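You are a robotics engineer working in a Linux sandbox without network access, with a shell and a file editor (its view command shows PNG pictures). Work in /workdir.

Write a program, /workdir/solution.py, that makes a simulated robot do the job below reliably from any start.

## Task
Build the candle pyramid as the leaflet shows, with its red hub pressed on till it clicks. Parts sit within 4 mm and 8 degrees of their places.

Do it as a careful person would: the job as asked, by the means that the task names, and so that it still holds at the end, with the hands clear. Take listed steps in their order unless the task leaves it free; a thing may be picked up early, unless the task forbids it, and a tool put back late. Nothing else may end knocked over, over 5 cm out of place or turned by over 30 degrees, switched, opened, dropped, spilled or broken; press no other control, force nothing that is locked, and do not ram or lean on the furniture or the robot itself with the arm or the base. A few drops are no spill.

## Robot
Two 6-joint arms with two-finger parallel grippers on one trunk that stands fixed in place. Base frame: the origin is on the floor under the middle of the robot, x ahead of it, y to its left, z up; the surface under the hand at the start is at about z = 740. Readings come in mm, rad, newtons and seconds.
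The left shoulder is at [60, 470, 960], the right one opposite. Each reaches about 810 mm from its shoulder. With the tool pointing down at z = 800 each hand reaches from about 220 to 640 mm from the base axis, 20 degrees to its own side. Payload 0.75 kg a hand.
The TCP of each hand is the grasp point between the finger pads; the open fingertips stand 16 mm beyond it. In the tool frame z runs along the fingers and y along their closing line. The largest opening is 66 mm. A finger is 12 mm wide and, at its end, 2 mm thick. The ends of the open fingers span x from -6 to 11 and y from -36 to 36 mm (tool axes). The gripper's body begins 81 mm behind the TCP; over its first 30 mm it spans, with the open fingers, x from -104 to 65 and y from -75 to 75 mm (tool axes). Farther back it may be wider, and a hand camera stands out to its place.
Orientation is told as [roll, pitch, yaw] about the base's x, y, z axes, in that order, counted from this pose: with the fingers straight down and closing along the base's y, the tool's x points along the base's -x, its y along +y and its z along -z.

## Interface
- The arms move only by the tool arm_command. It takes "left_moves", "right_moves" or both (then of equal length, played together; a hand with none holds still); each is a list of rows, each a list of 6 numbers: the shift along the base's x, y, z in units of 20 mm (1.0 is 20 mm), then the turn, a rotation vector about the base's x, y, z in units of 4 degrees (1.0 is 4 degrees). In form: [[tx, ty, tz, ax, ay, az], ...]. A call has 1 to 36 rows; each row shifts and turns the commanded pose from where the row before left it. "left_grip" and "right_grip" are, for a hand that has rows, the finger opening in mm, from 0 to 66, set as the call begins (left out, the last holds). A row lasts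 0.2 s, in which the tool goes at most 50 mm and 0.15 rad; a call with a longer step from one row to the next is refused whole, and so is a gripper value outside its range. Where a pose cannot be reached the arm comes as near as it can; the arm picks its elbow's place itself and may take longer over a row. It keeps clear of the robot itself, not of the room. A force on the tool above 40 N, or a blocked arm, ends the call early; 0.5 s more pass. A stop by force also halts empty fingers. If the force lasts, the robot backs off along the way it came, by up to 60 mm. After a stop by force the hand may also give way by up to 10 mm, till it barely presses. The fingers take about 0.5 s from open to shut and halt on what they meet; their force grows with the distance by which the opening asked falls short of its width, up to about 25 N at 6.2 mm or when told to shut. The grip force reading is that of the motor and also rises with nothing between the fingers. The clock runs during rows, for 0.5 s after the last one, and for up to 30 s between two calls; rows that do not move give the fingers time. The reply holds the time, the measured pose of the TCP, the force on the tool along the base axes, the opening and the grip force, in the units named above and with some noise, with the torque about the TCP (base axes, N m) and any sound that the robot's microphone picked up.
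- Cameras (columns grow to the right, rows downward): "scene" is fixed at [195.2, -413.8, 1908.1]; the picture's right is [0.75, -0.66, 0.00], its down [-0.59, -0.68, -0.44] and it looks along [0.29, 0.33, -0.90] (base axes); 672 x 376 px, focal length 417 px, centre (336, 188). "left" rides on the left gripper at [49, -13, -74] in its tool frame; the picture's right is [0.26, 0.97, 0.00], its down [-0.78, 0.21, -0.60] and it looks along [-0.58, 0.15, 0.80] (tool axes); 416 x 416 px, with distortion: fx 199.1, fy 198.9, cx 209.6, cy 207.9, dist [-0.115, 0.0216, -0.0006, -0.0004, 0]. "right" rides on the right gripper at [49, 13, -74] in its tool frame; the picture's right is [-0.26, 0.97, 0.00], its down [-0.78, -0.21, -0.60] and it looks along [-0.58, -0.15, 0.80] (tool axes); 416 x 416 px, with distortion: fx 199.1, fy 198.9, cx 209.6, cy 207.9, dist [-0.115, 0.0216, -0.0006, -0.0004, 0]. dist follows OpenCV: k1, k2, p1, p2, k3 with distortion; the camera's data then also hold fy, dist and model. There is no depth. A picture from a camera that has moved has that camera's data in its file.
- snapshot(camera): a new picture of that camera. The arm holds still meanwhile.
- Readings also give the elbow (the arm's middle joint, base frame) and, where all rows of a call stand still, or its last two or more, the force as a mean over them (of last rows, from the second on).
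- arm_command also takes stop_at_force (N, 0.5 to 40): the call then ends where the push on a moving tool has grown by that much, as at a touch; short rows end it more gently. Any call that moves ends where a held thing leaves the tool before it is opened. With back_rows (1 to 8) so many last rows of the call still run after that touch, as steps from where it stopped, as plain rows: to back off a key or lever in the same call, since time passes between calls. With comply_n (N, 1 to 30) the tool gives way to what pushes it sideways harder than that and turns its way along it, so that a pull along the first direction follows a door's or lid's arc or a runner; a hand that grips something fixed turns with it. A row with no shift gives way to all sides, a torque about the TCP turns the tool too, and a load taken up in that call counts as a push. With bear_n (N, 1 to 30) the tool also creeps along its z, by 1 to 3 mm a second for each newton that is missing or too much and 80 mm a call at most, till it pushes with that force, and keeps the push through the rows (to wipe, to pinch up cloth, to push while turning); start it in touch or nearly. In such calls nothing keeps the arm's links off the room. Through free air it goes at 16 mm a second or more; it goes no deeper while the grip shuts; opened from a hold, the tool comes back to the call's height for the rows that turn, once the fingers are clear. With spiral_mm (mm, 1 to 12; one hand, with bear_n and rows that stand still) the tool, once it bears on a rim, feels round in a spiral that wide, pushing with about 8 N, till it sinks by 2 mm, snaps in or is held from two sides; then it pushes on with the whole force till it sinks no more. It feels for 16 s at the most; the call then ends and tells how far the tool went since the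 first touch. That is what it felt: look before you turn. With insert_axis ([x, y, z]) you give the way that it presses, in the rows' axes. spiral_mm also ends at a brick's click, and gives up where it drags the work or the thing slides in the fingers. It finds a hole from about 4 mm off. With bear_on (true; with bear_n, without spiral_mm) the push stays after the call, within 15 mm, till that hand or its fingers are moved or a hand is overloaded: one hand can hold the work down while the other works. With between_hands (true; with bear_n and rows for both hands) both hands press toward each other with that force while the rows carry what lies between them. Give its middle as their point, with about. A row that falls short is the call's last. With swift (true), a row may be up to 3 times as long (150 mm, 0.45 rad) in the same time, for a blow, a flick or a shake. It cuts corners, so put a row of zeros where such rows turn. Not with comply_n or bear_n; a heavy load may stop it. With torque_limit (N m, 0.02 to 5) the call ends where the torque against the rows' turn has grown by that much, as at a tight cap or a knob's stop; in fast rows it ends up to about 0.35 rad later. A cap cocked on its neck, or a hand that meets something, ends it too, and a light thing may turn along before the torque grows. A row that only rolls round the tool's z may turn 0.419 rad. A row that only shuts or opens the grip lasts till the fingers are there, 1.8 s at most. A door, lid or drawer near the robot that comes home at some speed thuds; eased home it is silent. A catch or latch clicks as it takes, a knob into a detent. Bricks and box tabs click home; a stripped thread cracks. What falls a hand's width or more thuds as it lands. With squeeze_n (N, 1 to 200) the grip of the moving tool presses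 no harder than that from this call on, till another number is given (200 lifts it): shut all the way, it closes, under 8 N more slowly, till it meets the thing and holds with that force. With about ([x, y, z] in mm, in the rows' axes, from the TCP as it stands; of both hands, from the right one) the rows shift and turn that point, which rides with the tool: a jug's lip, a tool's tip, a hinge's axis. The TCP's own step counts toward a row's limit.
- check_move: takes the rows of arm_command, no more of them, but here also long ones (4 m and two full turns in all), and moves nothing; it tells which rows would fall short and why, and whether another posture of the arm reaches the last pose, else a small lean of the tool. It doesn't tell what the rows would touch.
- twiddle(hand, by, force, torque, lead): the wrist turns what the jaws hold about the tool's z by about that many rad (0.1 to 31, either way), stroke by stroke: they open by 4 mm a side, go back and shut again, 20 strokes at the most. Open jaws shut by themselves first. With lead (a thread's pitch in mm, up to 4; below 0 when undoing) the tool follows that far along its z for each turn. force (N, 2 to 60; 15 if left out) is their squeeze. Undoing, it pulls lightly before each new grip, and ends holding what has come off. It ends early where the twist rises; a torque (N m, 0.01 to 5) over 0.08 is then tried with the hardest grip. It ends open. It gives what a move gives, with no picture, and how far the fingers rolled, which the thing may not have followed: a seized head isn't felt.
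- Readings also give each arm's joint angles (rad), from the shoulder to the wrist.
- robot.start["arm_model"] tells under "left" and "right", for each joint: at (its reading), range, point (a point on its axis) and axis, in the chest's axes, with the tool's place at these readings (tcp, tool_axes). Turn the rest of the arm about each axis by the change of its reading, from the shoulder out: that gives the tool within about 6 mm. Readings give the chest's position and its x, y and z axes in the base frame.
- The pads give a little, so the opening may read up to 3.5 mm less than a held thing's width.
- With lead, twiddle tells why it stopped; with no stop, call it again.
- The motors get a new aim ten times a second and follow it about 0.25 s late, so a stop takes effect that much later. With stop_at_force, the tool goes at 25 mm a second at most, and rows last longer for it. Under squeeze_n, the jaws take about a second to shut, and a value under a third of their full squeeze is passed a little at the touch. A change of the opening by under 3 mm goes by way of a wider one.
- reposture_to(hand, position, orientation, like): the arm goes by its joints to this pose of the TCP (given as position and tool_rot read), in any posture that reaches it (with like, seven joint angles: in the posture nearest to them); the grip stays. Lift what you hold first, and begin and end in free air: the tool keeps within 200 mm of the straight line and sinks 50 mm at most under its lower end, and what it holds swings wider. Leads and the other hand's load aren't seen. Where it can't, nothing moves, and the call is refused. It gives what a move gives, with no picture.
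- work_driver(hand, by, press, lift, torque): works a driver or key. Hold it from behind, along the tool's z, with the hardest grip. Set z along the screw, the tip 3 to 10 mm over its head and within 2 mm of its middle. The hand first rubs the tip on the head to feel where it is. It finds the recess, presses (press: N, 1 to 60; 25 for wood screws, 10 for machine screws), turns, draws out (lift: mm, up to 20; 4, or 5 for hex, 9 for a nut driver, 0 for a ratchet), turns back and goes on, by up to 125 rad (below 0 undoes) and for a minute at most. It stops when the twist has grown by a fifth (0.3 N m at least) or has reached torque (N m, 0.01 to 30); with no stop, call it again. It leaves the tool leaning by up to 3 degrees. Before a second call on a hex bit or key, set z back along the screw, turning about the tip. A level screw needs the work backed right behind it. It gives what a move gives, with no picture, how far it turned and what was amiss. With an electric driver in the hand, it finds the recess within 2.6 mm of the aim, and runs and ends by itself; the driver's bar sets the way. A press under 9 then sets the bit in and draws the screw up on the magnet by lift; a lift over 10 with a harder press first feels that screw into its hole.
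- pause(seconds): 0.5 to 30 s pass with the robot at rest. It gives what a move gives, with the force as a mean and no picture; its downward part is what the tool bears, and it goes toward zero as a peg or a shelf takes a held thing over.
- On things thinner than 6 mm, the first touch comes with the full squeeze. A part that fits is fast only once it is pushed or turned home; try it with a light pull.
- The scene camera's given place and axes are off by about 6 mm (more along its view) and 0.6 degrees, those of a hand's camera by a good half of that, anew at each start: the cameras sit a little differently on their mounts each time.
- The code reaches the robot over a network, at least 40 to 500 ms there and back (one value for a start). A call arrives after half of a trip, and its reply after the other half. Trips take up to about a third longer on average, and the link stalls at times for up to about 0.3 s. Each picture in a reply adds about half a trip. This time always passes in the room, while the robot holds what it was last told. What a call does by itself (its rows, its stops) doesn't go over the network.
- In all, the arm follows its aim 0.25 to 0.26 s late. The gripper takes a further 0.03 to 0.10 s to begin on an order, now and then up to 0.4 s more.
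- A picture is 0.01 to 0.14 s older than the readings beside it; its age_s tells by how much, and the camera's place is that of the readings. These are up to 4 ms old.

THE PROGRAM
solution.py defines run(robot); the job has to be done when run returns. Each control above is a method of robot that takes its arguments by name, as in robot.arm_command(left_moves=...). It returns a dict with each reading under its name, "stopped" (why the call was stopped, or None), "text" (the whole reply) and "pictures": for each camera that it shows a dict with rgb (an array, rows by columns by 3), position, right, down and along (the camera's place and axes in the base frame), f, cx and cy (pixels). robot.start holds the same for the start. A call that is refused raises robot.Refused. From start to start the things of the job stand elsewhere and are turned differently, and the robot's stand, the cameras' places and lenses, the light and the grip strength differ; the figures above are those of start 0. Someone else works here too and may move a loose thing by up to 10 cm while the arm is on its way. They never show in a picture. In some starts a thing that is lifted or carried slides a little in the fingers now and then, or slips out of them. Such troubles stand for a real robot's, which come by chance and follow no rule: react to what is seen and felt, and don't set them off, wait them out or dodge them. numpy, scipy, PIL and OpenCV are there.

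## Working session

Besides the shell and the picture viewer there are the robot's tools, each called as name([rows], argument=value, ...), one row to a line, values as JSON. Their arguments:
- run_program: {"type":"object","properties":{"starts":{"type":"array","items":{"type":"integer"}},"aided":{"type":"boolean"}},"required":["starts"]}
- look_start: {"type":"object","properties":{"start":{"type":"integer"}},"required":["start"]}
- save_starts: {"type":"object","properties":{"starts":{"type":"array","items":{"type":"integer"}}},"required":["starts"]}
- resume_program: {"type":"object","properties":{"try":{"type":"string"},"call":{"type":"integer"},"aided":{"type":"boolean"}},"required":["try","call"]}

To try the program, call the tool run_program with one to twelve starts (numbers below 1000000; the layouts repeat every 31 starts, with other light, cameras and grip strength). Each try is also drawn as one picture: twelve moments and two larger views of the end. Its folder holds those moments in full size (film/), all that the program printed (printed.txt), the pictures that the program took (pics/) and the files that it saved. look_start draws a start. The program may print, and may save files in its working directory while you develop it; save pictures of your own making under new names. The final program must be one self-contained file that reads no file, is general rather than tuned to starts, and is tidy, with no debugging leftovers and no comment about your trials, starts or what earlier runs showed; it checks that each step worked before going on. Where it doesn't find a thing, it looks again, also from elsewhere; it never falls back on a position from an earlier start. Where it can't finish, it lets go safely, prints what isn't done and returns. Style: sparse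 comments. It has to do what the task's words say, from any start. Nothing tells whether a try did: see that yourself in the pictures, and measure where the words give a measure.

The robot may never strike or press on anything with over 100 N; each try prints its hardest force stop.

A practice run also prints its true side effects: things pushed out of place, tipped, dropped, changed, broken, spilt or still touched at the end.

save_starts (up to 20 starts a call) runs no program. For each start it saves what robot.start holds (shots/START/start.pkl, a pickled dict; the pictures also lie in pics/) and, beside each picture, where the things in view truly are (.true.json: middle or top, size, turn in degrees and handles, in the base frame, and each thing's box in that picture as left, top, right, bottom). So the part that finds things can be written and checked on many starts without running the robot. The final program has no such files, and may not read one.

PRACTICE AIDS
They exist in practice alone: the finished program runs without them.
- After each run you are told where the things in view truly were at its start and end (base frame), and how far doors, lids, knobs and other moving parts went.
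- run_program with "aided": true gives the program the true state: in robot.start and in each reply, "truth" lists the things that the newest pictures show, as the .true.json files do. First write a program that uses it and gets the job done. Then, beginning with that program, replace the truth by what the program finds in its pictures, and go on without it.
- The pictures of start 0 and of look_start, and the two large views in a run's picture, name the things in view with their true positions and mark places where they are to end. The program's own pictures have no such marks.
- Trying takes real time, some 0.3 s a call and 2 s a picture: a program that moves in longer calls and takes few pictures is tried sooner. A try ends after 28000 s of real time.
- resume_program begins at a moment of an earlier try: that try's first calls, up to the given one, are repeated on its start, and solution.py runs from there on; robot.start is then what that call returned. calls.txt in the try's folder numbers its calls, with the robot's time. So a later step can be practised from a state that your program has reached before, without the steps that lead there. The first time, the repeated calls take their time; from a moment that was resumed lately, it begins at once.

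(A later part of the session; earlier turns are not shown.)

```bash
cd /workdir; cat src/g_world.py src/h_motion.py
```

```text
# ---------------------------------------------------------------- seeing

STEPS = ("turntable", "tree", "pillar", "yoke", "candle", "hub", "vane")
ROTOR = ("turntable", "tree", "hub", "vane")


class Body(Node):
    """A thing on the table, in a hand or on the pyramid.  Once lost it stays an obstacle until it is found again."""

    def __init__(self, known, kind):
        super().__init__(known, Pose(), variances(1, 1))
        self.kind, self.shape, self.seat = kind, None, None
        self.trust, self.failures = -0.1, 0

    @property
    def lost(self):
        return self.trust < 0 or isinstance(self.parent, Body) and self.parent.lost

    @property
    def sure(self):
        return self.trust > 0.25 or self.parent is not None


class Eyes:
    """Keeps the filter in step with the robot's readings and pictures."""

    def __init__(self, robot):
        self.robot, self.known = robot, Filter()
        self.arms = {name: Arm(self.known, name, robot.start) for name in HANDS}
        told = Picture("scene", robot.start["pictures"]["scene"]).told
        turn = in_axes(told.R)
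        self.cameras = {name: arm.camera for name, arm in self.arms.items()}
        self.cameras["scene"] = Node(self.known, told, turn @ variances((6, 6, 12), 0.6) @ turn.T)
        self.whites = {name: [] for name in self.cameras}
        self.bodies = [Body(self.known, kind) for kind, count in COUNTS.items() for _ in range(count)]
        self.base, self.rotor = self.of_kind("base", "turntable")
        self.thorough = False

    def of_kind(self, *kinds):
        return [body for body in self.bodies if body.kind in kinds]

    def scene(self, viewer, first=None, without=()):
        """The solids that a camera may see, led by one node's."""
        nodes = [body for body in self.bodies if not body.lost and body not in without] + list(self.arms.values())
        nodes = [first] * bool(first) + [node for node in nodes if node is not first]
        return ([(node.shape, node.pose) for node in nodes] + [(STAND, Pose())]
                + [solid for arm in self.arms.values() for solid in arm.solids(viewer)])

    def develop(self, name, data):
        pic = Picture(name, data)
        pic.pose = self.cameras[name].pose
        white = pic.table_colour()
        if white is not None:
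            self.whites[name].append(white)
        if self.whites[name]:
            pic.white = np.median(self.whites[name], 0)
        pic.fits = {}
        return pic

    def fit(self, pic, node, slack):
        return Fit(pic, self.scene(pic.name, node), 0, self.known.spread(self.cameras[pic.name], node) + slack)

    def retrace(self, pic, body, fit, gain):
        """Tries whether a body that fits poorly has slid in the fingers, turned with the rotor or been nudged."""
        mover, tries, slack = body, [body.local], variances((6, 6, 2), (3, 3, 6))
        if isinstance(body.parent, Arm):
            tries += [body.local * Pose((0, 0, way * d)) for d in (4, 9, 15) for way in (-1, 1)]
            tries += [Pose(PAD, rot_y(way * a * DEG)) * Pose(-PAD) * body.local for a in (8, 18, 30) for way in (-1, 1)]
            slack = variances(1.5, 3)
        elif body.seat:
            mover, slack = self.rotor, variances(0.8, (1, 1, 3))
            tries = [mover.local * Pose(R=rot_z(way * a * DEG)) for a in (6, 13, 21, 30, 40) for way in (-1, 1)]
        start = best = mover.local
        first, bar = fit, max(fit.support + gain, 0.62)
        for mover.local in tries:
            other = self.fit(pic, body, slack)
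            if other.support > bar and other.count > max(0.7 * first.count, 30):
                fit, best, bar = other, mover.local, other.support + 0.02
        mover.local = best
        if fit is not first:
            mover.loosen(slack + variances(0, (0, 0, 5)) * (mover is self.rotor))
            self.log("retraced", body.kind, start.twist_to(best), body.pose.twist_to(fit.pose), first.count, first.support, bar)  #DEV
        return fit

    def measure(self, pic, node, slack=variances(0.7, 0.7), at_work=False):
        """Fits a body or a hand's fingers to the picture and, if the outline is borne out, learns from it."""
        camera = self.cameras[pic.name]
        fit = self.fit(pic, node, slack)
        if at_work and fit.count > 35:
            limit, gain = (0.68, 0.1) if node.seat and node.kind in ("turntable", "hub") else (0.48, 0.2)
            if fit.support < limit:
                fit = self.retrace(pic, node, fit, gain)
        pic.fits[node], fit.good, fit.bad = fit, fit.support > 0.52, fit.count > 25 and fit.support < 0.33
        if fit.good:
            spread = self.known.spread(camera, node)
            gap = node.pose.twist_to(fit.pose)
            fit.surprise = gap @ np.linalg.solve(np.eye(6) + fit.weight @ (spread + variances(0.3, 0.2)), fit.weight @ gap)
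            if fit.surprise > 25 and isinstance(node, Body):
                node.loosen(variances(3, 3))
            self.known.update(camera, node, fit)
            pic.pose = camera.pose
        return fit

    def study(self, pic, bodies=None):
        """Measures the bodies in view, the large ones first, and notes those that are not where they were."""
        if pic.name in self.arms and len(self.whites[pic.name]) < 6:
            self.measure(pic, self.arms[pic.name], variances(0.2, 0.05))
        ranked = []
        for body in self.bodies if bodies is None else bodies:
            if body.shape:
                local = pic.pose.local(body.pose(body.shape.centre))
                size = pic.f[0] * body.shape.radius / norm(local)
                if local[2] + body.shape.radius > 0.5 * norm(local) and size > 14:
                    ranked.append((body.lost, body.kind in ("leaflet", "rack"), -size, len(ranked), body))
        for *_, body in sorted(ranked):
            if COUNTS[body.kind] > 1 and np.trace(self.known.spread(self.cameras[pic.name], body)[:2, :2]) > 16 ** 2:
                continue
            fit = self.measure(pic, body, at_work=body.kind in ROTOR if body.seat else bodies is not None)
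            if not body.parent and (pic.name in self.arms or not 0.25 < fit.support < 0.62):
                body.trust = np.clip(body.trust + fit.evidence, -0.1, 0.8)
            elif body.seat and body.parent in pic.fits and pic.fits[body.parent].good:
                body.trust = np.clip(body.trust + 0.3 * fit.good - 0.3 * fit.bad, -0.1, 0.8)

    def lose(self, body):
        """Notes that a body is no longer where it was, but probably near."""
        if body.parent:
            body.put(None, Pose((*body.pose.p[:2], TABLE_Z), body.pose.R), variances(1, 1))
        body.trust, body.seat, self.thorough = -0.1, None, True
        self.log("lost", body.kind, body.pose.p.round())  #DEV

    def host(self, kind):
        return self.of_kind(PARTS[kind].host)[0]

    def free_seats(self, kind):
        return [seat for seat in PARTS[kind].seats if all(body.seat is not seat for body in self.bodies)]

    def check_seats(self, pic):
        """Looks whether a lost part has dropped into a seat."""
        for body in self.bodies:
            if body.shape and body.lost and not body.parent and body.kind in STEPS and (self.host(body.kind).seat or PARTS[body.kind].host == "base"):
                host, before = self.host(body.kind), body.local
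                for seat in self.free_seats(body.kind):
                    body.put(host, seat, variances(1.5, 2))
                    if self.measure(pic, body).evidence > 0.08:
                        body.seat, body.trust = seat, 0.4
                        break
                else:
                    body.put(None, before, variances(1, 1))

    def discover(self, pic, kinds=COUNTS):
        """Looks all over a picture for bodies that are lost, or that fit better than those not yet sure."""
        camera, drawn = self.cameras[pic.name], None
        self.check_seats(pic)
        for kind in kinds:
            unsure = [body for body in self.of_kind(kind) if not body.sure]
            if not unsure:
                continue
            poor = [body for body in unsure if body in pic.fits and pic.fits[body].count > 20 and pic.fits[body].support < 0.75]
            rests = [rest for rest in RESTS if rest.kind == kind and (self.thorough or not rest.rare)]
            slopes, seen_from = camera.slopes(), pic.pose
            scene = self.scene(pic.name, without=poor)
            if drawn != poor:
                owners, drawn = pic.owners(scene), poor
            for fit in detect(pic, scene, owners, rests, len(unsure), slopes @ self.known.cov @ slopes.T):
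                pose = camera.pose * seen_from.inv() * fit.pose
                gaps = {body: norm(body.pose(body.shape.centre) - pose(fit.rest.shape.centre)) if body.shape else 150 for body in unsure}
                body = min(unsure, key=lambda body: body.trust + gaps[body] / 1e4 - 2 * (gaps[body] < 25))
                if fit.evidence > body.trust or body in poor and fit.support > pic.fits[body].support + 0.1:
                    unsure.remove(body)
                    drawn = None
                    if body is self.base:
                        pose = min((pose * Pose(R=rot_z(k * 120 * DEG)) for k in range(3)), key=lambda pose: norm(pose.R - body.pose.R))
                    level_pose = Pose((*pose.p[:2], fit.start.p[2]), turn_onto(pose.R @ fit.start.R[2], EZ) @ pose.R)
                    body.put(None, level_pose, fit.rest.cov + variances((60, 60, 0), (0, 0, 20)))
                    body.shape, body.trust = fit.rest.shape, fit.evidence
                    fit.pose, fit.good = pose, True
                    self.known.update(camera, body, fit)
                    pic.pose, pic.fits[body] = camera.pose, fit


# ---------------------------------------------------------------- moving

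JOINT_COST = vec(450, 450, 350, 170, 200, 130)
OPEN = 66


class Trouble(Exception):
    """A step that did not work and has to be tried in another way."""


def within_limits(q):
    return ((q > JOINT_LOW) & (q < JOINT_HIGH)).all(-1)


def combinations(*values):
    return [a.ravel() for a in np.meshgrid(*values, indexing="ij")]


def joint_line(a, b, step):
    count = int(norm((b - a) * JOINT_COST) / step) + 1
    return a + (b - a) * np.arange(1, count + 1)[:, None] / count


class Mover(Eyes):
    def __init__(self, robot):
        super().__init__(robot)
        self.random = np.random.default_rng(0)
        self.last = robot.start
        self.floor, self.heard = TABLE_Z, ""
        self.unrest = 0.0

    def other(self, arm):
        return self.arms[OTHER[arm.name]]

    def call(self, control, **arguments):
        self.last = getattr(self.robot, control)(**arguments)
        self.heard += str(self.last.get("heard") or "")
        for arm in self.arms.values():
            arm.read(self.last)
        return self.last

    def check_holds(self):
        for arm in self.arms.values():
            body = arm.held
            if body and arm.width < min(0.4 * PARTS[body.kind].thickness, 4):
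                arm.held = None
                self.lose(body)
                raise Trouble(f"the {body.kind} slipped out")

    def look(self, name, bodies=None):
        pic = self.develop(name, self.robot.snapshot(camera=name)["pictures"][name])
        self.study(pic, bodies)
        return pic

    def distances(self, points, far, ignore):
        """How far each point is from the things and the robot's stand, exact up to its own limit."""
        solids = [(body.shape, body.pose) for body in self.bodies if body.shape and body not in ignore]
        low, high = points.min(0) - 100, points.max(0) + 100
        for shape, pose in solids + [(STAND, Pose())]:
            centre = pose(shape.centre)
            if norm(centre - np.clip(centre, low, high)) < shape.radius:
                d = points - centre
                near = np.flatnonzero(np.einsum("ij,ij->i", d, d) < np.maximum(shape.radius + far, 0) ** 2)
                far[near] = shape.distance(pose.local(points[near]), far[near])
        return far

    def clearance(self, arm, q, width=None, load=None, ignore=(), cap=40.0, partner=True, fine=False):
        """For each row of joint angles, the room between this arm and everything else, up to a cap.

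        For fine work the fingertips' room counts several times, since their place is known best.
        """
        if load is None and arm.held:
            load = arm.held.shape, arm.held.local
        centres, radii = arm.balls(q, arm.width if width is None else width, load)
        points, radii = centres.reshape(-1, 3), np.tile(radii, len(q))
        other = self.other(arm)
        far = self.distances(points, np.minimum(points[:, 2] - self.floor, cap + radii), [*ignore, arm.held, partner or other.held])
        if partner:
            low, high = points.min(0) - 100, points.max(0) + 100
            theirs, sizes = other.balls(other.q[None], other.width)
            for centre, size in zip(theirs[0][sizes > 5], sizes[sizes > 5] + 20):
                if norm(centre - np.clip(centre, low, high)) < size:
                    d = points - centre
                    far = np.minimum(far, np.sqrt(np.einsum("ij,ij->i", d, d)) - size)
        return ((far - radii) * (np.maximum(7 / radii, 1) if fine else 1)).reshape(len(q), -1).min(1)

    def play(self, arm, path, free=True, settle=1, **options):
        """Runs one arm along a path of joint readings; tells whether it ran to the end."""
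        start = arm.settled()
        rows = [row.tolist() for row in arm.rows(path)] + [[0] * 6] * settle
        for first in range(0, len(rows), 36):
            reply = self.call("arm_command", **{arm.name + "_moves": rows[first:first + 36]}, **options)
            if reply["stopped"] or "out of reach" in reply["text"]:
                arm.aim, arm.way = arm.q + arm.sag, np.zeros(6)
                arm.command = arm.read_pose(arm.aim)
                arm.lead_cov[:, 0, 0] += 0.01 ** 2
                self.check_holds()
                return False
        self.check_holds()
        if free:
            arm.learn_lead(start)
        return True

    def grip(self, arm, width, **options):
        return self.call("arm_command", **{arm.name + "_moves": [[0] * 6], arm.name + "_grip": float(width)}, **options)

    def line(self, arm, goal, step):
        """Joint readings along the straight way to a pose."""
        start = arm.pose_at(arm.settled())
        twist = start.twist_to(goal)
        count = int(max(norm(twist[:3]), 250 * norm(twist[3:])) / step) + 1
        path = np.array([arm.solve(start.moved(twist * k / count)) for k in range(1, count + 1)])
        if (np.abs(np.diff([arm.q, *path], axis=0)) > 1).any() or (path[:, 2] < 0.3).any():
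            raise Trouble("out of reach")
        return path

    def slide(self, arm, goal, step=20, **options):
        return self.play(arm, self.line(arm, goal, step), **options)

    def reach(self, arm, goal, tolerance=0.8, point=(0, 0, 0), step=15, weights=vec(1, 1, 1)):
        """Slides to a pose and corrects until a point of the tool is there."""
        for k in range(7):
            if norm((arm.pose(point) - goal(point)) * weights) < tolerance * (1 + 0.15 * k) and norm(rotvec(arm.pose.R @ goal.R.T)) < DEG:
                break
            if not self.slide(arm, goal, step):
                raise Trouble("the arm was stopped")

    def lower(self, arm, goal, step, wobble=0.0):
        """Slides into contact; the wrist may circle meanwhile to work a peg into its hole."""
        path = self.line(arm, goal, step)
        phase = np.arange(len(path)) * 1.1
        size = wobble / HAND * np.minimum(np.arange(len(path))[::-1] / 3, 1)
        sideways = size * np.sin(phase) / np.sin(path[:, 4])
        path[:, 3:] += np.column_stack([sideways, size * np.cos(phase), -sideways * np.cos(path[:, 4])])
        return self.play(arm, path, free=False)

    def relax(self, arm):
        """Takes the strain out of an arm that presses on something."""
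        arm.aim, arm.way = arm.q + arm.sag, np.zeros(6)
        self.play(arm, [arm.q], free=False, settle=0)

    def route(self, arm, goal, margin=25):
        """Corners of a free way through joint space: out of the clutter at both ends, and over it between them."""
        ends = np.array([arm.q, goal])
        room, tools = self.clearance(arm, ends), arm.pose_at(ends)

        def free(*corners):
            q = np.vstack([joint_line(a, b, 15) for a, b in zip(corners, corners[1:])])
            steps = norm((q[:, None] - ends) * JOINT_COST, axis=2)
            need = np.minimum((np.minimum(room * 0.7, room) - 1 + 0.04 * steps).min(1), margin)
            floor = np.minimum((tools.p[:, 2] - 15 + 0.08 * steps).min(1), TABLE_Z + 170)
            return (arm.pose_at(q).p[:, 2] >= floor).all() and (self.clearance(arm, q, cap=margin + 1) >= need).all()

        if free(*ends):
            return [goal]
        sides = []
        for end, tool in zip(ends, tools):
            outs = [arm.solve(tool.shifted(vec(*-back * tool.R[:2, 2], up)))
                    for up, back in ((70, 0), (50, 60), (10, 70), (30, 0), (140, 0), (60, 140))]
            sides.append([[end, out] for out in outs if within_limits(out) and np.abs(out - end).max() < 1 and free(end, out)] + [[end]])
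        for attempt in range(90):
            mine, theirs = sides[attempt % 2], sides[1 - attempt % 2]
            if attempt < 8:
                way, step = mine[0], vec(0, -0.18, 0, 0, 0, 0) * (attempt // 2)
            else:
                way = mine[self.random.integers(len(mine))]
                step = (arm.ready - way[-1]) * self.random.uniform(-0.2, 1) + self.random.normal(0, 0.2, 6)
            corner = np.clip(way[-1] + step, JOINT_LOW, JOINT_HIGH)
            if free(way[-1], corner):
                mine.append(way + [corner])
                for other in (theirs[-1], min(theirs, key=lambda other: norm((other[-1] - corner) * JOINT_COST))):
                    if free(corner, other[-1]):
                        way = (mine[-1] + other[::-1])[::1 - 2 * (attempt % 2)]
                        for k in range(len(way) - 2, 0, -1):
                            if free(way[k - 1], way[k + 1]):
                                del way[k]
                        return way[1:]
        return None

    def travel(self, arm, goal, **options):
        """Goes to a posture; the other arm makes way if need be."""
        other = self.other(arm)
        (mine,), sizes = arm.balls(goal[None], OPEN)
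        (theirs,), their_sizes = other.balls(other.q[None], OPEN)
        corners = (norm(mine[:, None] - theirs, axis=2) - sizes[:, None] - their_sizes).min() > 70 and self.route(arm, goal)
        if not corners:
            self.park(other)
            corners = self.route(arm, goal)
        self.follow(arm, corners, **options)

    def follow(self, arm, corners, **options):
        if not corners:
            raise Trouble("no free way")
        path = [arm.q]
        for corner in corners:
            path += [*joint_line(path[-1], corner, 42), corner]
        if not self.play(arm, np.array(path[1:]), **options):
            raise Trouble("the arm was stopped")

    def park(self, arm):
        if np.abs(arm.q - arm.ready).max() > 0.1:
            self.follow(arm, self.route(arm, arm.ready))

    def viewpoints(self, arm, target, distances, slopes, azimuths=np.arange(0, 360, 15) * DEG):
        """Joint angles at which the hand's camera faces a point, with the distance and direction of each view."""
        distance, slope, azimuth, roll = combinations(distances, slopes, azimuths, np.arange(-180, 180, 30) * DEG)
        sight = unit(vec(-0.22, 0, 1))
        R = tool_axes(azimuth, np.pi / 2 - slope, roll)
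        direction = R[..., 2]
        R = R @ turn_onto(sight, EZ)
        q = arm.solve(Pose(target - direction * distance[:, None] - R @ arm.camera.local.p, R))
        ok = within_limits(q)
        return q[ok], distance[ok], direction[ok]

    def travel_to_best(self, arm, q, cost, room=30):
        """Goes to the cheapest of these postures that is free and can be got to."""
        q = q[np.argsort(cost + norm((q - arm.q) * JOINT_COST, axis=1) / 1500)[:600]]
        for first in range(0, len(q), 50):
            batch = q[first:first + 50]
            for goal in batch[self.clearance(arm, batch, OPEN) > room][:2]:
                corners = self.route(arm, goal)
                if corners:
                    return self.follow(arm, corners, **{arm.name + "_grip": OPEN})
        raise Trouble("no place for the camera")

    def view(self, arm, target, distance, slope, azimuth=None):
        """Takes the hand's camera as near to the given view as it can get."""
        q, distances, directions = self.viewpoints(arm, target, distance * vec(1, 1.3, 1.7, 2.3), slope + vec(0, -15, 15, -30, 30) * DEG)
        cost = np.log(distances / distance) * 1.5 + np.abs(np.arcsin(-directions[:, 2]) - slope)
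        if azimuth is not None:
            cost += np.abs(wrap(np.arctan2(directions[:, 1], directions[:, 0]) - azimuth)) * np.cos(slope)
        self.travel_to_best(arm, q, cost)

    def in_sight(self, arm, q, points):
        """How well the hand's camera sees each point from each posture, from 0 to 1."""
        cameras = arm.pose_at(q) * arm.camera.local
        local = cameras.inv()(points)
        rays = points - cameras.p[:, None]
        x, y, z = np.moveaxis(arm.pose_at(q).inv()(points) - arm.camera.local.p, -1, 0)
        below_fingers = x > -0.5 * z
        over_stand = rays[..., 2] * (STAND_EDGE[0] - cameras.p[:, :1]) > rays[..., 0] * (STAND_EDGE[1] - cameras.p[:, 2:])
        framed = np.abs(local[..., :2]).max(-1) < local[..., 2]
        return (below_fingers & framed & (over_stand | (cameras.p[:, :1] > STAND_EDGE[0]))) * np.clip(2.6 - norm(rays, axis=2) / 220, 0, 1)

    def search(self, bodies, views):
        """Takes pictures from one place after another until these bodies are surely known; tells whether they are."""
        grid = np.column_stack(combinations(np.arange(200, 740, 40.0), np.arange(-700, 600, 40.0), [TABLE_Z + 20]))
        need = np.ones(len(grid))
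        kinds = [kind for kind in COUNTS if any(body.kind == kind for body in bodies)]
        for count in range(views):
            unsure = [body for body in bodies if not body.sure]
            if not unsure:
                break
            self.floor = max([TABLE_Z] + [rest.top for rest in RESTS for body in unsure if body.lost and rest.kind == body.kind != "leaflet"])
            weight = need * (0.02 + any(body.lost for body in unsure))
            for body in unsure:
                for clue in [body] if body.shape else [rack for rack in self.of_kind("rack") if rack.shape is RACKS.get(body.kind, False)]:
                    spread = 100 if body.lost else 30
                    weight += need ** 0.3 * 3 * np.exp(-0.5 * (norm(grid - clue.pose(clue.shape.centre), axis=1) / spread) ** 2)
            options = []
            for arm in self.arms.values():
                if not arm.held:
                    targets = grid[self.random.choice(len(grid), 12, p=weight ** 2 / (weight ** 2).sum())]
                    q = np.vstack([self.viewpoints(arm, target, vec(300, 400), vec(50, 70) * DEG)[0] for target in targets])
                    q = self.random.permutation(q)[:500]
                    q = q[(arm.pose_at(q).p[:, 2] > self.floor + 50) & (arm.pose_at(q).p[:, 1] * arm.sign < 0)]
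                    if len(q):
                        options.append((arm, q, -2 * np.log(self.in_sight(arm, q, grid) @ weight + 1e-3)))
            try:
                arm, q, cost = min(options, key=lambda option: option[2].min())
                self.travel_to_best(arm, q, cost)
                need *= 1 - 0.75 * self.in_sight(arm, arm.q[None], grid)[0]
                self.discover(self.look(arm.name), kinds)
            except (Trouble, ValueError):
                self.floor = TABLE_Z
                for arm in self.arms.values():
                    self.park(arm)
        self.floor = TABLE_Z
        return all(body.sure for body in bodies)

    def survey(self):
        """Finds all things: the large ones from the scene camera, then the rest from the hands' cameras."""
        self.floor = max(rest.top for rest in RESTS if rest.kind != "leaflet")
        for name, arm in self.arms.items():
            self.study(self.develop(name, self.robot.start["pictures"][name]))
            self.play(arm, [arm.q - vec(0, 0.12, 0, 0, 0, 0)])
            self.park(arm)
        self.discover(self.look("scene"), LANDMARKS)
        for arm in self.arms.values():
            self.view(arm, vec(450, -50, TABLE_Z) if self.base.lost else self.base.pose.p, 350, 60 * DEG)
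            self.discover(self.look(arm.name))
            self.park(arm)
        if not self.search(self.bodies, 9):
            self.thorough = True
            self.search(self.of_kind(*STEPS), 8)
```

```bash
cd /workdir; cat src/i_plan.py src/j_handle.py
```

```text
# ---------------------------------------------------------------- grips and seats

BACK_OFF, HOVER = 45, 18


def backed(distance):
    return Pose((0, 0, -distance))


def turned(angle):
    return Pose(R=rot_z(angle))


class Part:
    """How a kind of part is held and where it sits.

    A hold is (point, finger depth beyond it, tilts of the tool, cost, roll about x).  Rolled holds are too rough for
    seating a part and only serve to shift it.  `entry` is how far the part goes into its seat.
    """

    def __init__(self, shape, thickness, opening, turns, holds, host=None, seats=(), entry=0.0, rise=None, azimuth=0):
        self.thickness, self.opening, self.host, self.seats = thickness, opening, host, list(seats)
        self.entry, self.rise = entry, (rise or entry) + HOVER
        self.period = 2 * np.pi / turns if turns < 24 else 0
        self.turns = turned(np.arange(turns) * 2 * np.pi / turns)
        rows = [(*point, depth, tilt, flip, roll, cost + 0.3 * ((min(abs(tilt), 100) - 40) / 30) ** 2 + 0.4 * (tilt < 0) + 0.5 * flip)
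                for point, depth, tilts, cost, roll in holds for tilt in tilts for flip in (0, 1)]
        *point, depth, tilt, flip, roll, costs = np.array(rows).T
        R = rot_x(roll * DEG) @ tool_axes(azimuth * DEG, tilt * DEG, flip * np.pi)
        grips = Pose(np.transpose(point) - R @ PAD + R[..., 2] * depth[:, None], R)
        balls = hand_balls(opening)[hand_balls(opening)[:, 2] < -60]
        room = [(shape.distance(points, np.full(len(balls), 99.0)) - balls[:, 3]).min() for points in grips(balls[:, :3])]
        self.grips, self.costs = grips[np.array(room) > 1], costs[np.array(room) > 1]


def on_axis(height, depth, tilts, cost=0.0):
    return (0, 0, height), depth, tilts, cost, 0


ASKEW = (45, 60, 75, 90, 115, 135)
PARTS = dict(
    base=Part(BASE, 15, 40, 24, [on_axis(32, 6, (15, 30, 45))]),
    turntable=Part(TURNTABLE, 13, 40, 24, [on_axis(88, 7, (35, 50, 65, 80)), on_axis(70, 7, (50, 65, 80), 0.15)], "base", [Pose((0, 0, 20))], 20),
    tree=Part(TREE, 27, 46, 24, [on_axis(22, 5, (15, 30, *ASKEW))], "turntable", [Pose((*xy, 29.7)) for xy in TREE_HOLES], 7.3),
    pillar=Part(PILLAR, 13, 34, 24, [on_axis(z, 7, (30, 45, 60, 75), (z - 70) / 200) for z in (70, 105, 130)] + [on_axis(105, 2.5, ASKEW, 1)],
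                "base", [Pose((*xy, 8)) for xy in PILLAR_HOLES], 12),
    yoke=Part(YOKE, 12, 30, 3, [((0, r, 5.5), 0.5, (20, 30, 40, 50), 0, 0) for r in (34, 44)], "base", [Pose((0, 0, 170))], 12, 60, -90),
    candle=Part(CANDLE, 12, 34, 24, [on_axis(52, 7, (15, 30, 45, 60, 75)), on_axis(48, 2, ASKEW, 1)],
                "base", [Pose((*xy, 23.8)) for xy in CUPS], 12.7),
    hub=Part(HUB, 62.5, OPEN, 24, [on_axis(16, 6, (30, 45, 60, 75))], "turntable", [Pose((0, 0, 195))], 13),
    vane=Part(VANE, 8, 19, 1, [((x, 0, 5), 0, range(-60, 61, 15), x / 25, 0) for x in (3, 14, 27)]
              + [((23, 0, 4.6), 3, range(-50, 51, 25), 1, roll) for roll in (-165, -145, -120, -30, 20, 40, 60, 75)], "hub", SLOTS, 16.4))


def strain(q):
    """A cost for joints near their limits, infinite beyond them."""
    margin = np.minimum(q - JOINT_LOW, JOINT_HIGH - q)
    return np.where(within_limits(q), (np.maximum(1 - margin / vec(0.2, 0.2, 0.5, 0.4, 0.3, 0.4), 0) ** 2).sum(-1), np.inf)


def cheapest(options):
    """The option (cost, ...) with the least finite cost, or None."""
    return min((option for option in options if np.isfinite(option[0])), key=lambda option: option[0], default=None)


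class Planner(Mover):
    def access(self, arm, body, poses, grips, rise, wanted=True):
        """Costs [pose, grip] of holding a body there, with room to leave upward with it and backward without it."""
        part = PARTS[body.kind]
        tools = poses[:, None] * grips
        stations = [tools * backed(BACK_OFF * s) for s in (0, 0.4, 1)] + [tools.shifted(EZ * rise * s) for s in (0.5, 1) if rise]
        q = np.array([arm.solve(station) for station in stations])
        cost = np.where(wanted & (np.ptp(q, axis=0) < 0.9).all(-1), strain(q).max(0), np.inf)
        cost += norm((q[0] - arm.ready) * JOINT_COST, axis=-1) / 1500 + self.random.random(cost.shape) * self.unrest
        room = np.full(cost.shape, 12.0)
        for k, station in enumerate(q):
            ok = np.isfinite(cost) & (room > 3)
            if ok.any():
                width = part.opening if k < 3 else part.thickness
                room[ok] = np.minimum(room[ok], self.clearance(arm, station[ok], width, False, [body], 12, False, True))
        return np.where(room > 3, cost + (1 - room / 12) ** 2, np.inf)

    def takings(self, arm, body, pose=None, wanted=True):
        """For each grip, the cost of taking a body with it and the tool's pose on the body."""
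        part = PARTS[body.kind]
        cost = self.access(arm, body, (pose or body.pose) * part.turns, part.grips, 40, wanted)
        return cost.min(0) + part.costs, part.turns[cost.argmin(0)] * part.grips

    def settings(self, arm, body, goal, rise, wanted=True):
        """For each grip, or the one that the body is held with, the cost of setting it at a goal and its pose there."""
        part = PARTS[body.kind]
        grips = body.local.inv()[None] if body is arm.held else part.grips
        if goal.p[2] > TABLE_Z + 100:
            wanted = wanted & (np.abs(grips.R[:, 2, 1]) < 0.25) & (grips.R[:, 2, 2] < 0.3)
        cost = self.access(arm, body, goal * part.turns, grips, rise, wanted)
        return cost.min(0), goal * part.turns[cost.argmin(0)]

    @contextlib.contextmanager
    def supposing(self, angle):
        """Plans as if the rotor were turned."""
        start, self.rotor.local = self.rotor.local, turned(angle) * self.rotor.local
        try:
            yield
        finally:
            self.rotor.local = start

    def seatings(self, body, wanted, turning):
        """Costs of seating a body with each wanted grip of each arm, as {(arm, seat, turn of the rotor): costs}."""
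        costs = {}
        for angle in np.arange(-160, 181, 20) * DEG if turning else [0]:
            effort = 0.4 * bool(angle) + 0.25 * abs(angle)
            with self.supposing(angle):
                for (arm, grips), seat in itertools.product(wanted.items(), self.free_seats(body.kind)):
                    if np.any(grips):
                        goal = self.host(body.kind).pose * seat
                        costs[arm, seat, angle] = self.settings(arm, body, goal, PARTS[body.kind].rise, grips)[0] + effort
        return costs

    def can_turn(self, kind):
        return kind == "tree" or kind == "vane" and len(self.free_seats(kind)) < len(SLOTS)

    def plan(self, kind, sources, turning):
        """For each seat that can be filled, the best way as (cost, arm, body, grip, seat, turn of the rotor)."""
        takings = {(arm, body): self.takings(arm, body) for arm in self.arms.values() for body in sources}
        wanted = {arm: np.isfinite([takings[arm, body][0] for body in sources]).any(0) for arm in self.arms.values()}
        options = []
        for (arm, seat, angle), setting in self.seatings(sources[0], wanted, turning).items():
            for body in sources:
                total = takings[arm, body][0] + setting + 0.5 * body.failures + 3 * bool(body.seat)
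                options.append((total.min(), arm, body, takings[arm, body][1][total.argmin()], seat, angle))
        plans = [cheapest(option for option in options if option[4] is seat) for seat in self.free_seats(kind)]
        return [plan for plan in plans if plan]

    def handle(self, angle):
        """The best way to turn the rotor, by its column or later by a vane, as (cost, arm, body, grip)."""
        options = []
        for arm, body in itertools.product(self.arms.values(), [vane for vane in self.of_kind("vane") if vane.seat] or [self.rotor]):
            if not arm.held:
                part = PARTS[body.kind]
                grips = part.turns[:, None] * part.grips
                cost = np.where(np.abs(grips.R[..., 2, 1]) < 0.1, part.costs - (body.kind == "vane") * grips.p[..., 0] / 12, np.inf)
                for share in (0, 0.5, 1.1):
                    start = arm.solve(body.pose * grips)
                    with self.supposing(angle * share):
                        cost = cost + self.access(arm, body, body.pose * part.turns, part.grips, 0, np.isfinite(cost)) / 2
                        cost[np.abs(arm.solve(body.pose * grips) - start).max(-1) > 2.2] = np.inf
                options.append((cost.min(), arm, body, grips[np.unravel_index(cost.argmin(), cost.shape)]))
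        return cheapest(options)

    def room_around(self, body, pose, cap):
        points = pose(body.shape.skin)
        return self.distances(points, np.full(len(points), float(cap)), [body]).min()

    def stopovers(self, arm):
        """Free places on the table for what an arm holds, each with the cost of seating it from there."""
        body, places = arm.held, []
        rests = [rest.pose for rest in RESTS if rest.kind == body.kind and rest.on_table]
        as_held = Pose(-EZ * (body.shape.corners @ body.pose.R[2]).min(), body.pose.R)
        for k in range(900):
            spot = Pose(self.random.uniform((260, -260, TABLE_Z), (520, 300, TABLE_Z)), rot_z(self.random.uniform(0, 2 * np.pi)))
            place = spot * (self.random.choice(rests) if k < 800 else as_held)
            if len(places) < (50 if k < 800 else 1) and self.room_around(body, place, 30) > 25:
                places += [place] * bool(np.isfinite(self.settings(arm, body, place, 30)[0][0]))
        arm.held = None
        needs = dict.fromkeys(self.arms.values(), np.full(len(PARTS[body.kind].costs), np.inf))
        for (taker, _, _), costs in self.seatings(body, dict.fromkeys(needs, True), self.can_turn(body.kind)).items():
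            needs[taker] = np.minimum(needs[taker], costs)
        onward = [min((self.takings(taker, body, place, np.isfinite(need))[0] + need).min() for taker, need in needs.items()) for place in places]
        arm.held = body
        return list(zip(np.minimum(onward, 20), places))

    def remoteness(self, spot):
        """By how much a base at this spot is too far off for one of the arms."""
        return max(norm((spot - self.arms[name].shoulder)[:2]) - limit for name, limit in (("left", 698), ("right", 660)))

    def base_sites(self):
        """Free places for the base that both arms reach well, each with a cost."""
        places = []
        for x, y in zip(*combinations(np.arange(340, 580, 12.0), np.arange(-220, 120, 12.0))):
            spot = vec(x, y, TABLE_Z)
            cost = max(self.remoteness(spot) + 50, 0) / 25 + norm(spot - self.base.pose.p) / 100
            room = self.room_around(self.base, Pose(spot), 35) if self.remoteness(spot) < self.remoteness(self.base.pose.p) - 10 else 0
            if room > 8:
                places.append((cost + 2 * (1 - room / 35) ** 2, Pose(spot, self.base.pose.R)))
        return sorted(places, key=lambda place: place[0])[:12]

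    def watch(self, arm, target, points, distance=150, across=None):
        """Brings a free hand's camera to where it sees most of these points, if need be across another line of sight."""
        q, distances, directions = self.viewpoints(arm, target, distance * vec(1, 1.3, 1.8, 2.4), vec(20, 35, 50) * DEG)
        cost = np.log(distances) + np.abs(directions[:, 2] + 0.5) + 0.5 * strain(q) + self.random.random(len(q)) * self.unrest
        if across is not None:
            cost += 1.5 * (directions @ unit(across * (1, 1, 0))) ** 2
        worker = self.other(arm)
        scene = [(worker.shape, worker.pose), *worker.solids(arm.name)]
        scene += [(body.shape, body.pose) for body in self.bodies if not body.lost and body is not worker.held]
        cameras = arm.pose_at(q) * arm.camera.local
        for point in points:
            rays = cameras.p - point
            local = (cameras.inv() * Pose(point)).p
            hidden = np.abs(local[:, :2]).max(1) > 0.95 * local[:, 2]
            hidden |= cast(scene, point, rays / norm(rays, axis=1, keepdims=True))[0] < distances
            own = [(shape, arm.camera.local.inv()) for shape in (fingers(OPEN - 6), hand_body(OPEN))]
            hidden |= cast(own, np.zeros(3), local / norm(local, axis=1, keepdims=True))[1] >= 0
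            cost += 4 / len(points) * hidden
        self.travel_to_best(arm, q, cost, 22)


# ---------------------------------------------------------------- handling

class Handler(Planner):
    def confirm(self, arm, body):
        """Looks at a body and makes sure that it is still about where it was."""
        pic = self.look(arm.name, [body])
        if body in pic.fits and pic.fits[body].count > 25 and pic.fits[body].support < 0.4 and not body.seat or body.lost:
            self.lose(body)
            self.discover(pic, [body.kind])
            raise Trouble(f"the {body.kind} is not where it was")

    def approach(self, arm, body, grip, tolerance):
        """Brings the open fingers around a body."""
        self.travel(arm, arm.solve(body.pose * grip * backed(BACK_OFF)), **{arm.name + "_grip": PARTS[body.kind].opening})
        if not body.seat:
            body.loosen(variances((2, 2, 0.3), (0.3, 0.3, 2)))
        for distance in (14, 0):
            self.confirm(arm, body)
            self.reach(arm, body.pose * grip * backed(distance), tolerance + distance / 10)

    def pick(self, arm, body, grip):
        part = PARTS[body.kind]
        self.tag = "pick " + body.kind  #DEV
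        self.approach(arm, body, grip, 0.8)
        self.confirm(arm, body)
        self.log("at grip", arm.pose.twist_to(body.pose * grip))  #DEV
        if norm(arm.pose.p - (body.pose * grip).p) > 1.3:
            self.reach(arm, body.pose * grip, 1)
        self.grip(arm, 0, squeeze_n=6)
        self.grip(arm, 0, squeeze_n=200)
        self.log("closed", arm.width, arm.pose.twist_to(body.pose * grip))  #DEV
        if not -4 < arm.width - part.thickness < 6.5:
            self.let_go(arm, part.opening)
            self.lose(body)
            raise Trouble(f"the {body.kind} is not in the grip")
        local = arm.pose.inv() * body.pose
        centred = Pose(R=turn_onto(local.R @ grip.R[:, 1], EY) @ local.R)
        contact = grip(PAD)
        body.put(arm, centred.shifted(local(contact) * (1, 0, 1) - centred(contact)), variances(0, 0))
        body.seat, body.trust, arm.held = None, 0.8, body
        self.unsettle(arm, 1.0, 2.0)
        self.slide(arm, arm.pose.shifted(EZ * 40), 5, free=False)
        before = body.local  #DEV
        self.look(arm.name, [body])
        self.log("lifted", arm.width, before.twist_to(body.local))  #DEV

    def unsettle(self, arm, mm, degrees):
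        """Allows for the held part having slid or swung between the fingers."""
        to_origin = lever(arm.held.local.p - PAD + 5 * EZ)
        arm.held.loosen(to_origin @ variances(mm * vec(1, 0.3, 1), degrees * vec(0.6, 1, 0.6)) @ to_origin.T)

    def let_go(self, arm, opening):
        self.grip(arm, opening, squeeze_n=200)
        self.slide(arm, arm.pose * backed(BACK_OFF), 8, free=False)

    def aim(self, arm, goal, height):
        """The tool's pose that holds its part this high over a goal."""
        part, body = PARTS[arm.held.kind], arm.held
        now = goal.inv() * body.pose
        turn = heading((turn_onto(now.R[:, 2], EZ) @ now.R)[:, 0])
        return (goal * turned(turn - wrap(turn, part.period) if part.period else turn) * body.local.inv()).shifted(EZ * height)

    def hover(self, arm, goal, rise):
        """Carries the held part to above a goal."""
        cost, poses = self.settings(arm, arm.held, goal, rise)
        if not np.isfinite(cost[0]):
            raise Trouble("the place is out of reach")
        self.travel(arm, arm.solve((poses[0] * arm.held.local.inv()).shifted(EZ * rise)))
        self.unsettle(arm, 1.5, 2)

    def put_down(self, arm, places):
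        """Sets the held part on the table, at the best of these (cost, pose)."""
        body = arm.held
        self.tag = "down " + body.kind  #DEV
        best = cheapest((cost + self.settings(arm, body, place, 30)[0][0], place) for cost, place in places)
        if not best:
            raise Trouble("no place on the table")
        place = best[1]
        self.log("put down", body.kind, best[0], place.p.round(), place.tilt() / DEG)  #DEV
        self.hover(arm, place, 30)
        self.look(arm.name)
        self.reach(arm, self.aim(arm, place, 6), 1.5, body.local.p, 5)
        self.lower(arm, self.aim(arm, place, -4), 1.5)
        self.relax(arm)
        body.put(None, Pose((*body.pose.p[:2], place.p[2]), body.pose.R), variances((4, 4, 1), (2, 2, 4)))
        arm.held = None
        self.let_go(arm, PARTS[body.kind].opening)
        self.confirm(arm, body)

    def inspect(self, arm):
        """Looks with both hands at the held part and at what it goes onto."""
        near = dict(tree=["turntable"], yoke=["turntable", "pillar"], hub=["turntable", "yoke"], vane=["turntable", "yoke", "hub", "vane"])
        bodies = [self.base, arm.held] + [body for body in self.of_kind(*near.get(arm.held.kind, ())) if body.seat]
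        host = self.host(arm.held.kind)
        fits = [self.look(name, bodies).fits.get(host) for name in (arm.name, OTHER[arm.name])]
        if any(fit and fit.bad for fit in fits) and not any(fit and fit.good for fit in fits):
            self.lose(self.base)
            raise Trouble("the pyramid is not where it was")

    def push(self, arm, seat, height, wobble, stray=0):
        """Lowers the held part toward a height over its seat; gives the height that it is then seen at."""
        host = self.host(arm.held.kind)
        goal = self.aim(arm, host.pose * seat, height).shifted(stray)
        self.lower(arm, goal, max(0.5 if wobble else 1.5, norm(goal.p - arm.pose.p) / 30), wobble)
        self.unsettle(arm, 1.0, 1.5)
        self.base.loosen(variances((0.2, 0.2, 0), (0, 0, 0.1)))
        if host is not self.base or arm.held.kind == "yoke":
            self.rotor.loosen(variances(0.1, (0.4, 0.4, 3)))
        self.inspect(arm)
        self.report(arm, host, seat, "pushed")  #DEV
        return (host.pose * seat).local(arm.held.pose.p)[2]

    def press_home(self, arm, seat, height):
        """Pushes a part that has entered its seat to the bottom, the hub until it clicks; tells whether it got there."""
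        hub = arm.held.kind == "hub"
        for beyond in (3, 8, 15, 24, 34) if hub else (3, 8, 15):
            if self.clicked() if hub else height < 1.3:
                return True
            height = self.push(arm, seat, -beyond, 1.0 * (beyond > 3))
        return height < 2.8 or hub and self.clicked()

    def clicked(self):
        return "snap" in self.heard or "click" in self.heard

    def thread_yoke(self, arm, seat):
        """Lowers the yoke over the tip of the shaft, which may lean."""
        for height in (215, 213, 196):
            goal = self.aim(arm, self.base.pose * seat, 0)
            goal = goal.shifted(self.rotor.pose((0, 0, height)) - (goal * arm.held.local).p)
            self.reach(arm, goal, 1, arm.held.local.p, 5, vec(1, 1, 0.3))
            self.inspect(arm)
            self.report(arm, self.base, seat, "thread")  #DEV
        self.reach(arm, self.aim(arm, self.base.pose * seat, PARTS["yoke"].entry + 9), 2, arm.held.local.p, 3)

    def insert(self, arm, seat):
        body = arm.held
        part, host = PARTS[body.kind], self.host(body.kind)
        self.tag = "set " + body.kind  #DEV
        self.hover(arm, host.pose * seat, part.rise)
        target = (host.pose * seat)((0, 0, part.rise - HOVER))
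        skin = body.pose(body.shape.skin)
        near = np.exp(-norm(skin - target, axis=1) / (100 if body.kind == "yoke" else 30))
        points = [*self.random.choice(skin, 8, p=near / near.sum()), *target + 9 * level(np.arange(4) * np.pi / 2) + 3 * EZ]
        self.watch(self.other(arm), target, points, 220 if body.kind == "yoke" else 150, target - arm.camera.pose.p)
        self.inspect(arm)
        self.report(arm, host, seat, "far")  #DEV
        if body.kind == "yoke":
            self.thread_yoke(arm, seat)
        self.reach(arm, self.aim(arm, host.pose * seat, part.entry + 6), 2, body.local.p, 5)
        self.heard = ""
        for attempt in range(12):
            self.inspect(arm)
            self.report(arm, host, seat, "over")  #DEV
            stray = self.random.normal(0, 0.7 * (attempt > 3), 3) * (1, 1, 0)
            self.reach(arm, self.aim(arm, host.pose * seat, part.entry + 3).shifted(stray), 0.6, body.local.p, 5, vec(1, 1, 0.3))
            height = self.push(arm, seat, part.entry - 7, 1.5 * (attempt > 0), stray)
            if (height < part.entry - 2.5 or self.clicked()) and self.press_home(arm, seat, height):
                break
            now = (host.pose * seat).local(body.pose.p)[2]
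            self.slide(arm, arm.pose.shifted(EZ * (5 + max(part.entry - now, 0))), 5, free=False)
            self.unsettle(arm, 0.7, 1)
        else:
            raise Trouble(f"the {body.kind} does not go in")
        self.relax(arm)
        body.put(host, host.pose.inv() * body.pose, variances(1.5, 2))
        body.seat, body.trust, arm.held = seat, 0.4, None
        self.let_go(arm, part.opening)
        self.tag = "done " + body.kind  #DEV
        if body.kind in ROTOR:
            self.rotor.loosen(variances(0.1, (0.5, 0.5, 4)))
        for name in HANDS:
            self.look(name)
        self.log("sits", body.kind, "after", attempt + 1, seat.local(body.local.p), body.local.tilt() / DEG, body.trust)  #DEV

    def turn_rotor(self, angle):
        """Turns the rotor with a light grip on its column, or with a seated vane lying loosely between the fingers."""
        self.tag = "turn"  #DEV
        for step in np.clip(angle, -80 * DEG, 80 * DEG) * vec(1, 0.75, 0.5, 0.3):
            best = self.handle(step)
            if best:
                break
        else:
            raise Trouble("the rotor is out of reach")
        _, arm, body, grip = best
        part, before = PARTS[body.kind], self.rotor.local
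        self.park(self.other(arm))
        self.approach(arm, body, grip, 1.5)
        if body is self.rotor:
            self.grip(arm, 0, squeeze_n=5)
        else:
            self.grip(arm, part.thickness + 6)
        angles = np.linspace(0, step + np.sign(step) * 3 * DEG, int(abs(step) / DEG / 3) + 3)[1:]
        self.play(arm, arm.solve(self.base.pose * turned(angles) * self.base.pose.inv() * body.pose * grip), free=False, settle=3)
        self.rotor.local = turned(step) * self.rotor.local
        self.rotor.loosen(variances(0.2, (0.7, 0.7, 5)))
        self.base.loosen(variances((1, 1, 0), (0, 0, 0.5)))
        self.relax(arm)
        self.let_go(arm, part.opening)
        self.look(arm.name)
        self.log("turned", arm.name, step / DEG, before.twist_to(self.rotor.local))  #DEV
```

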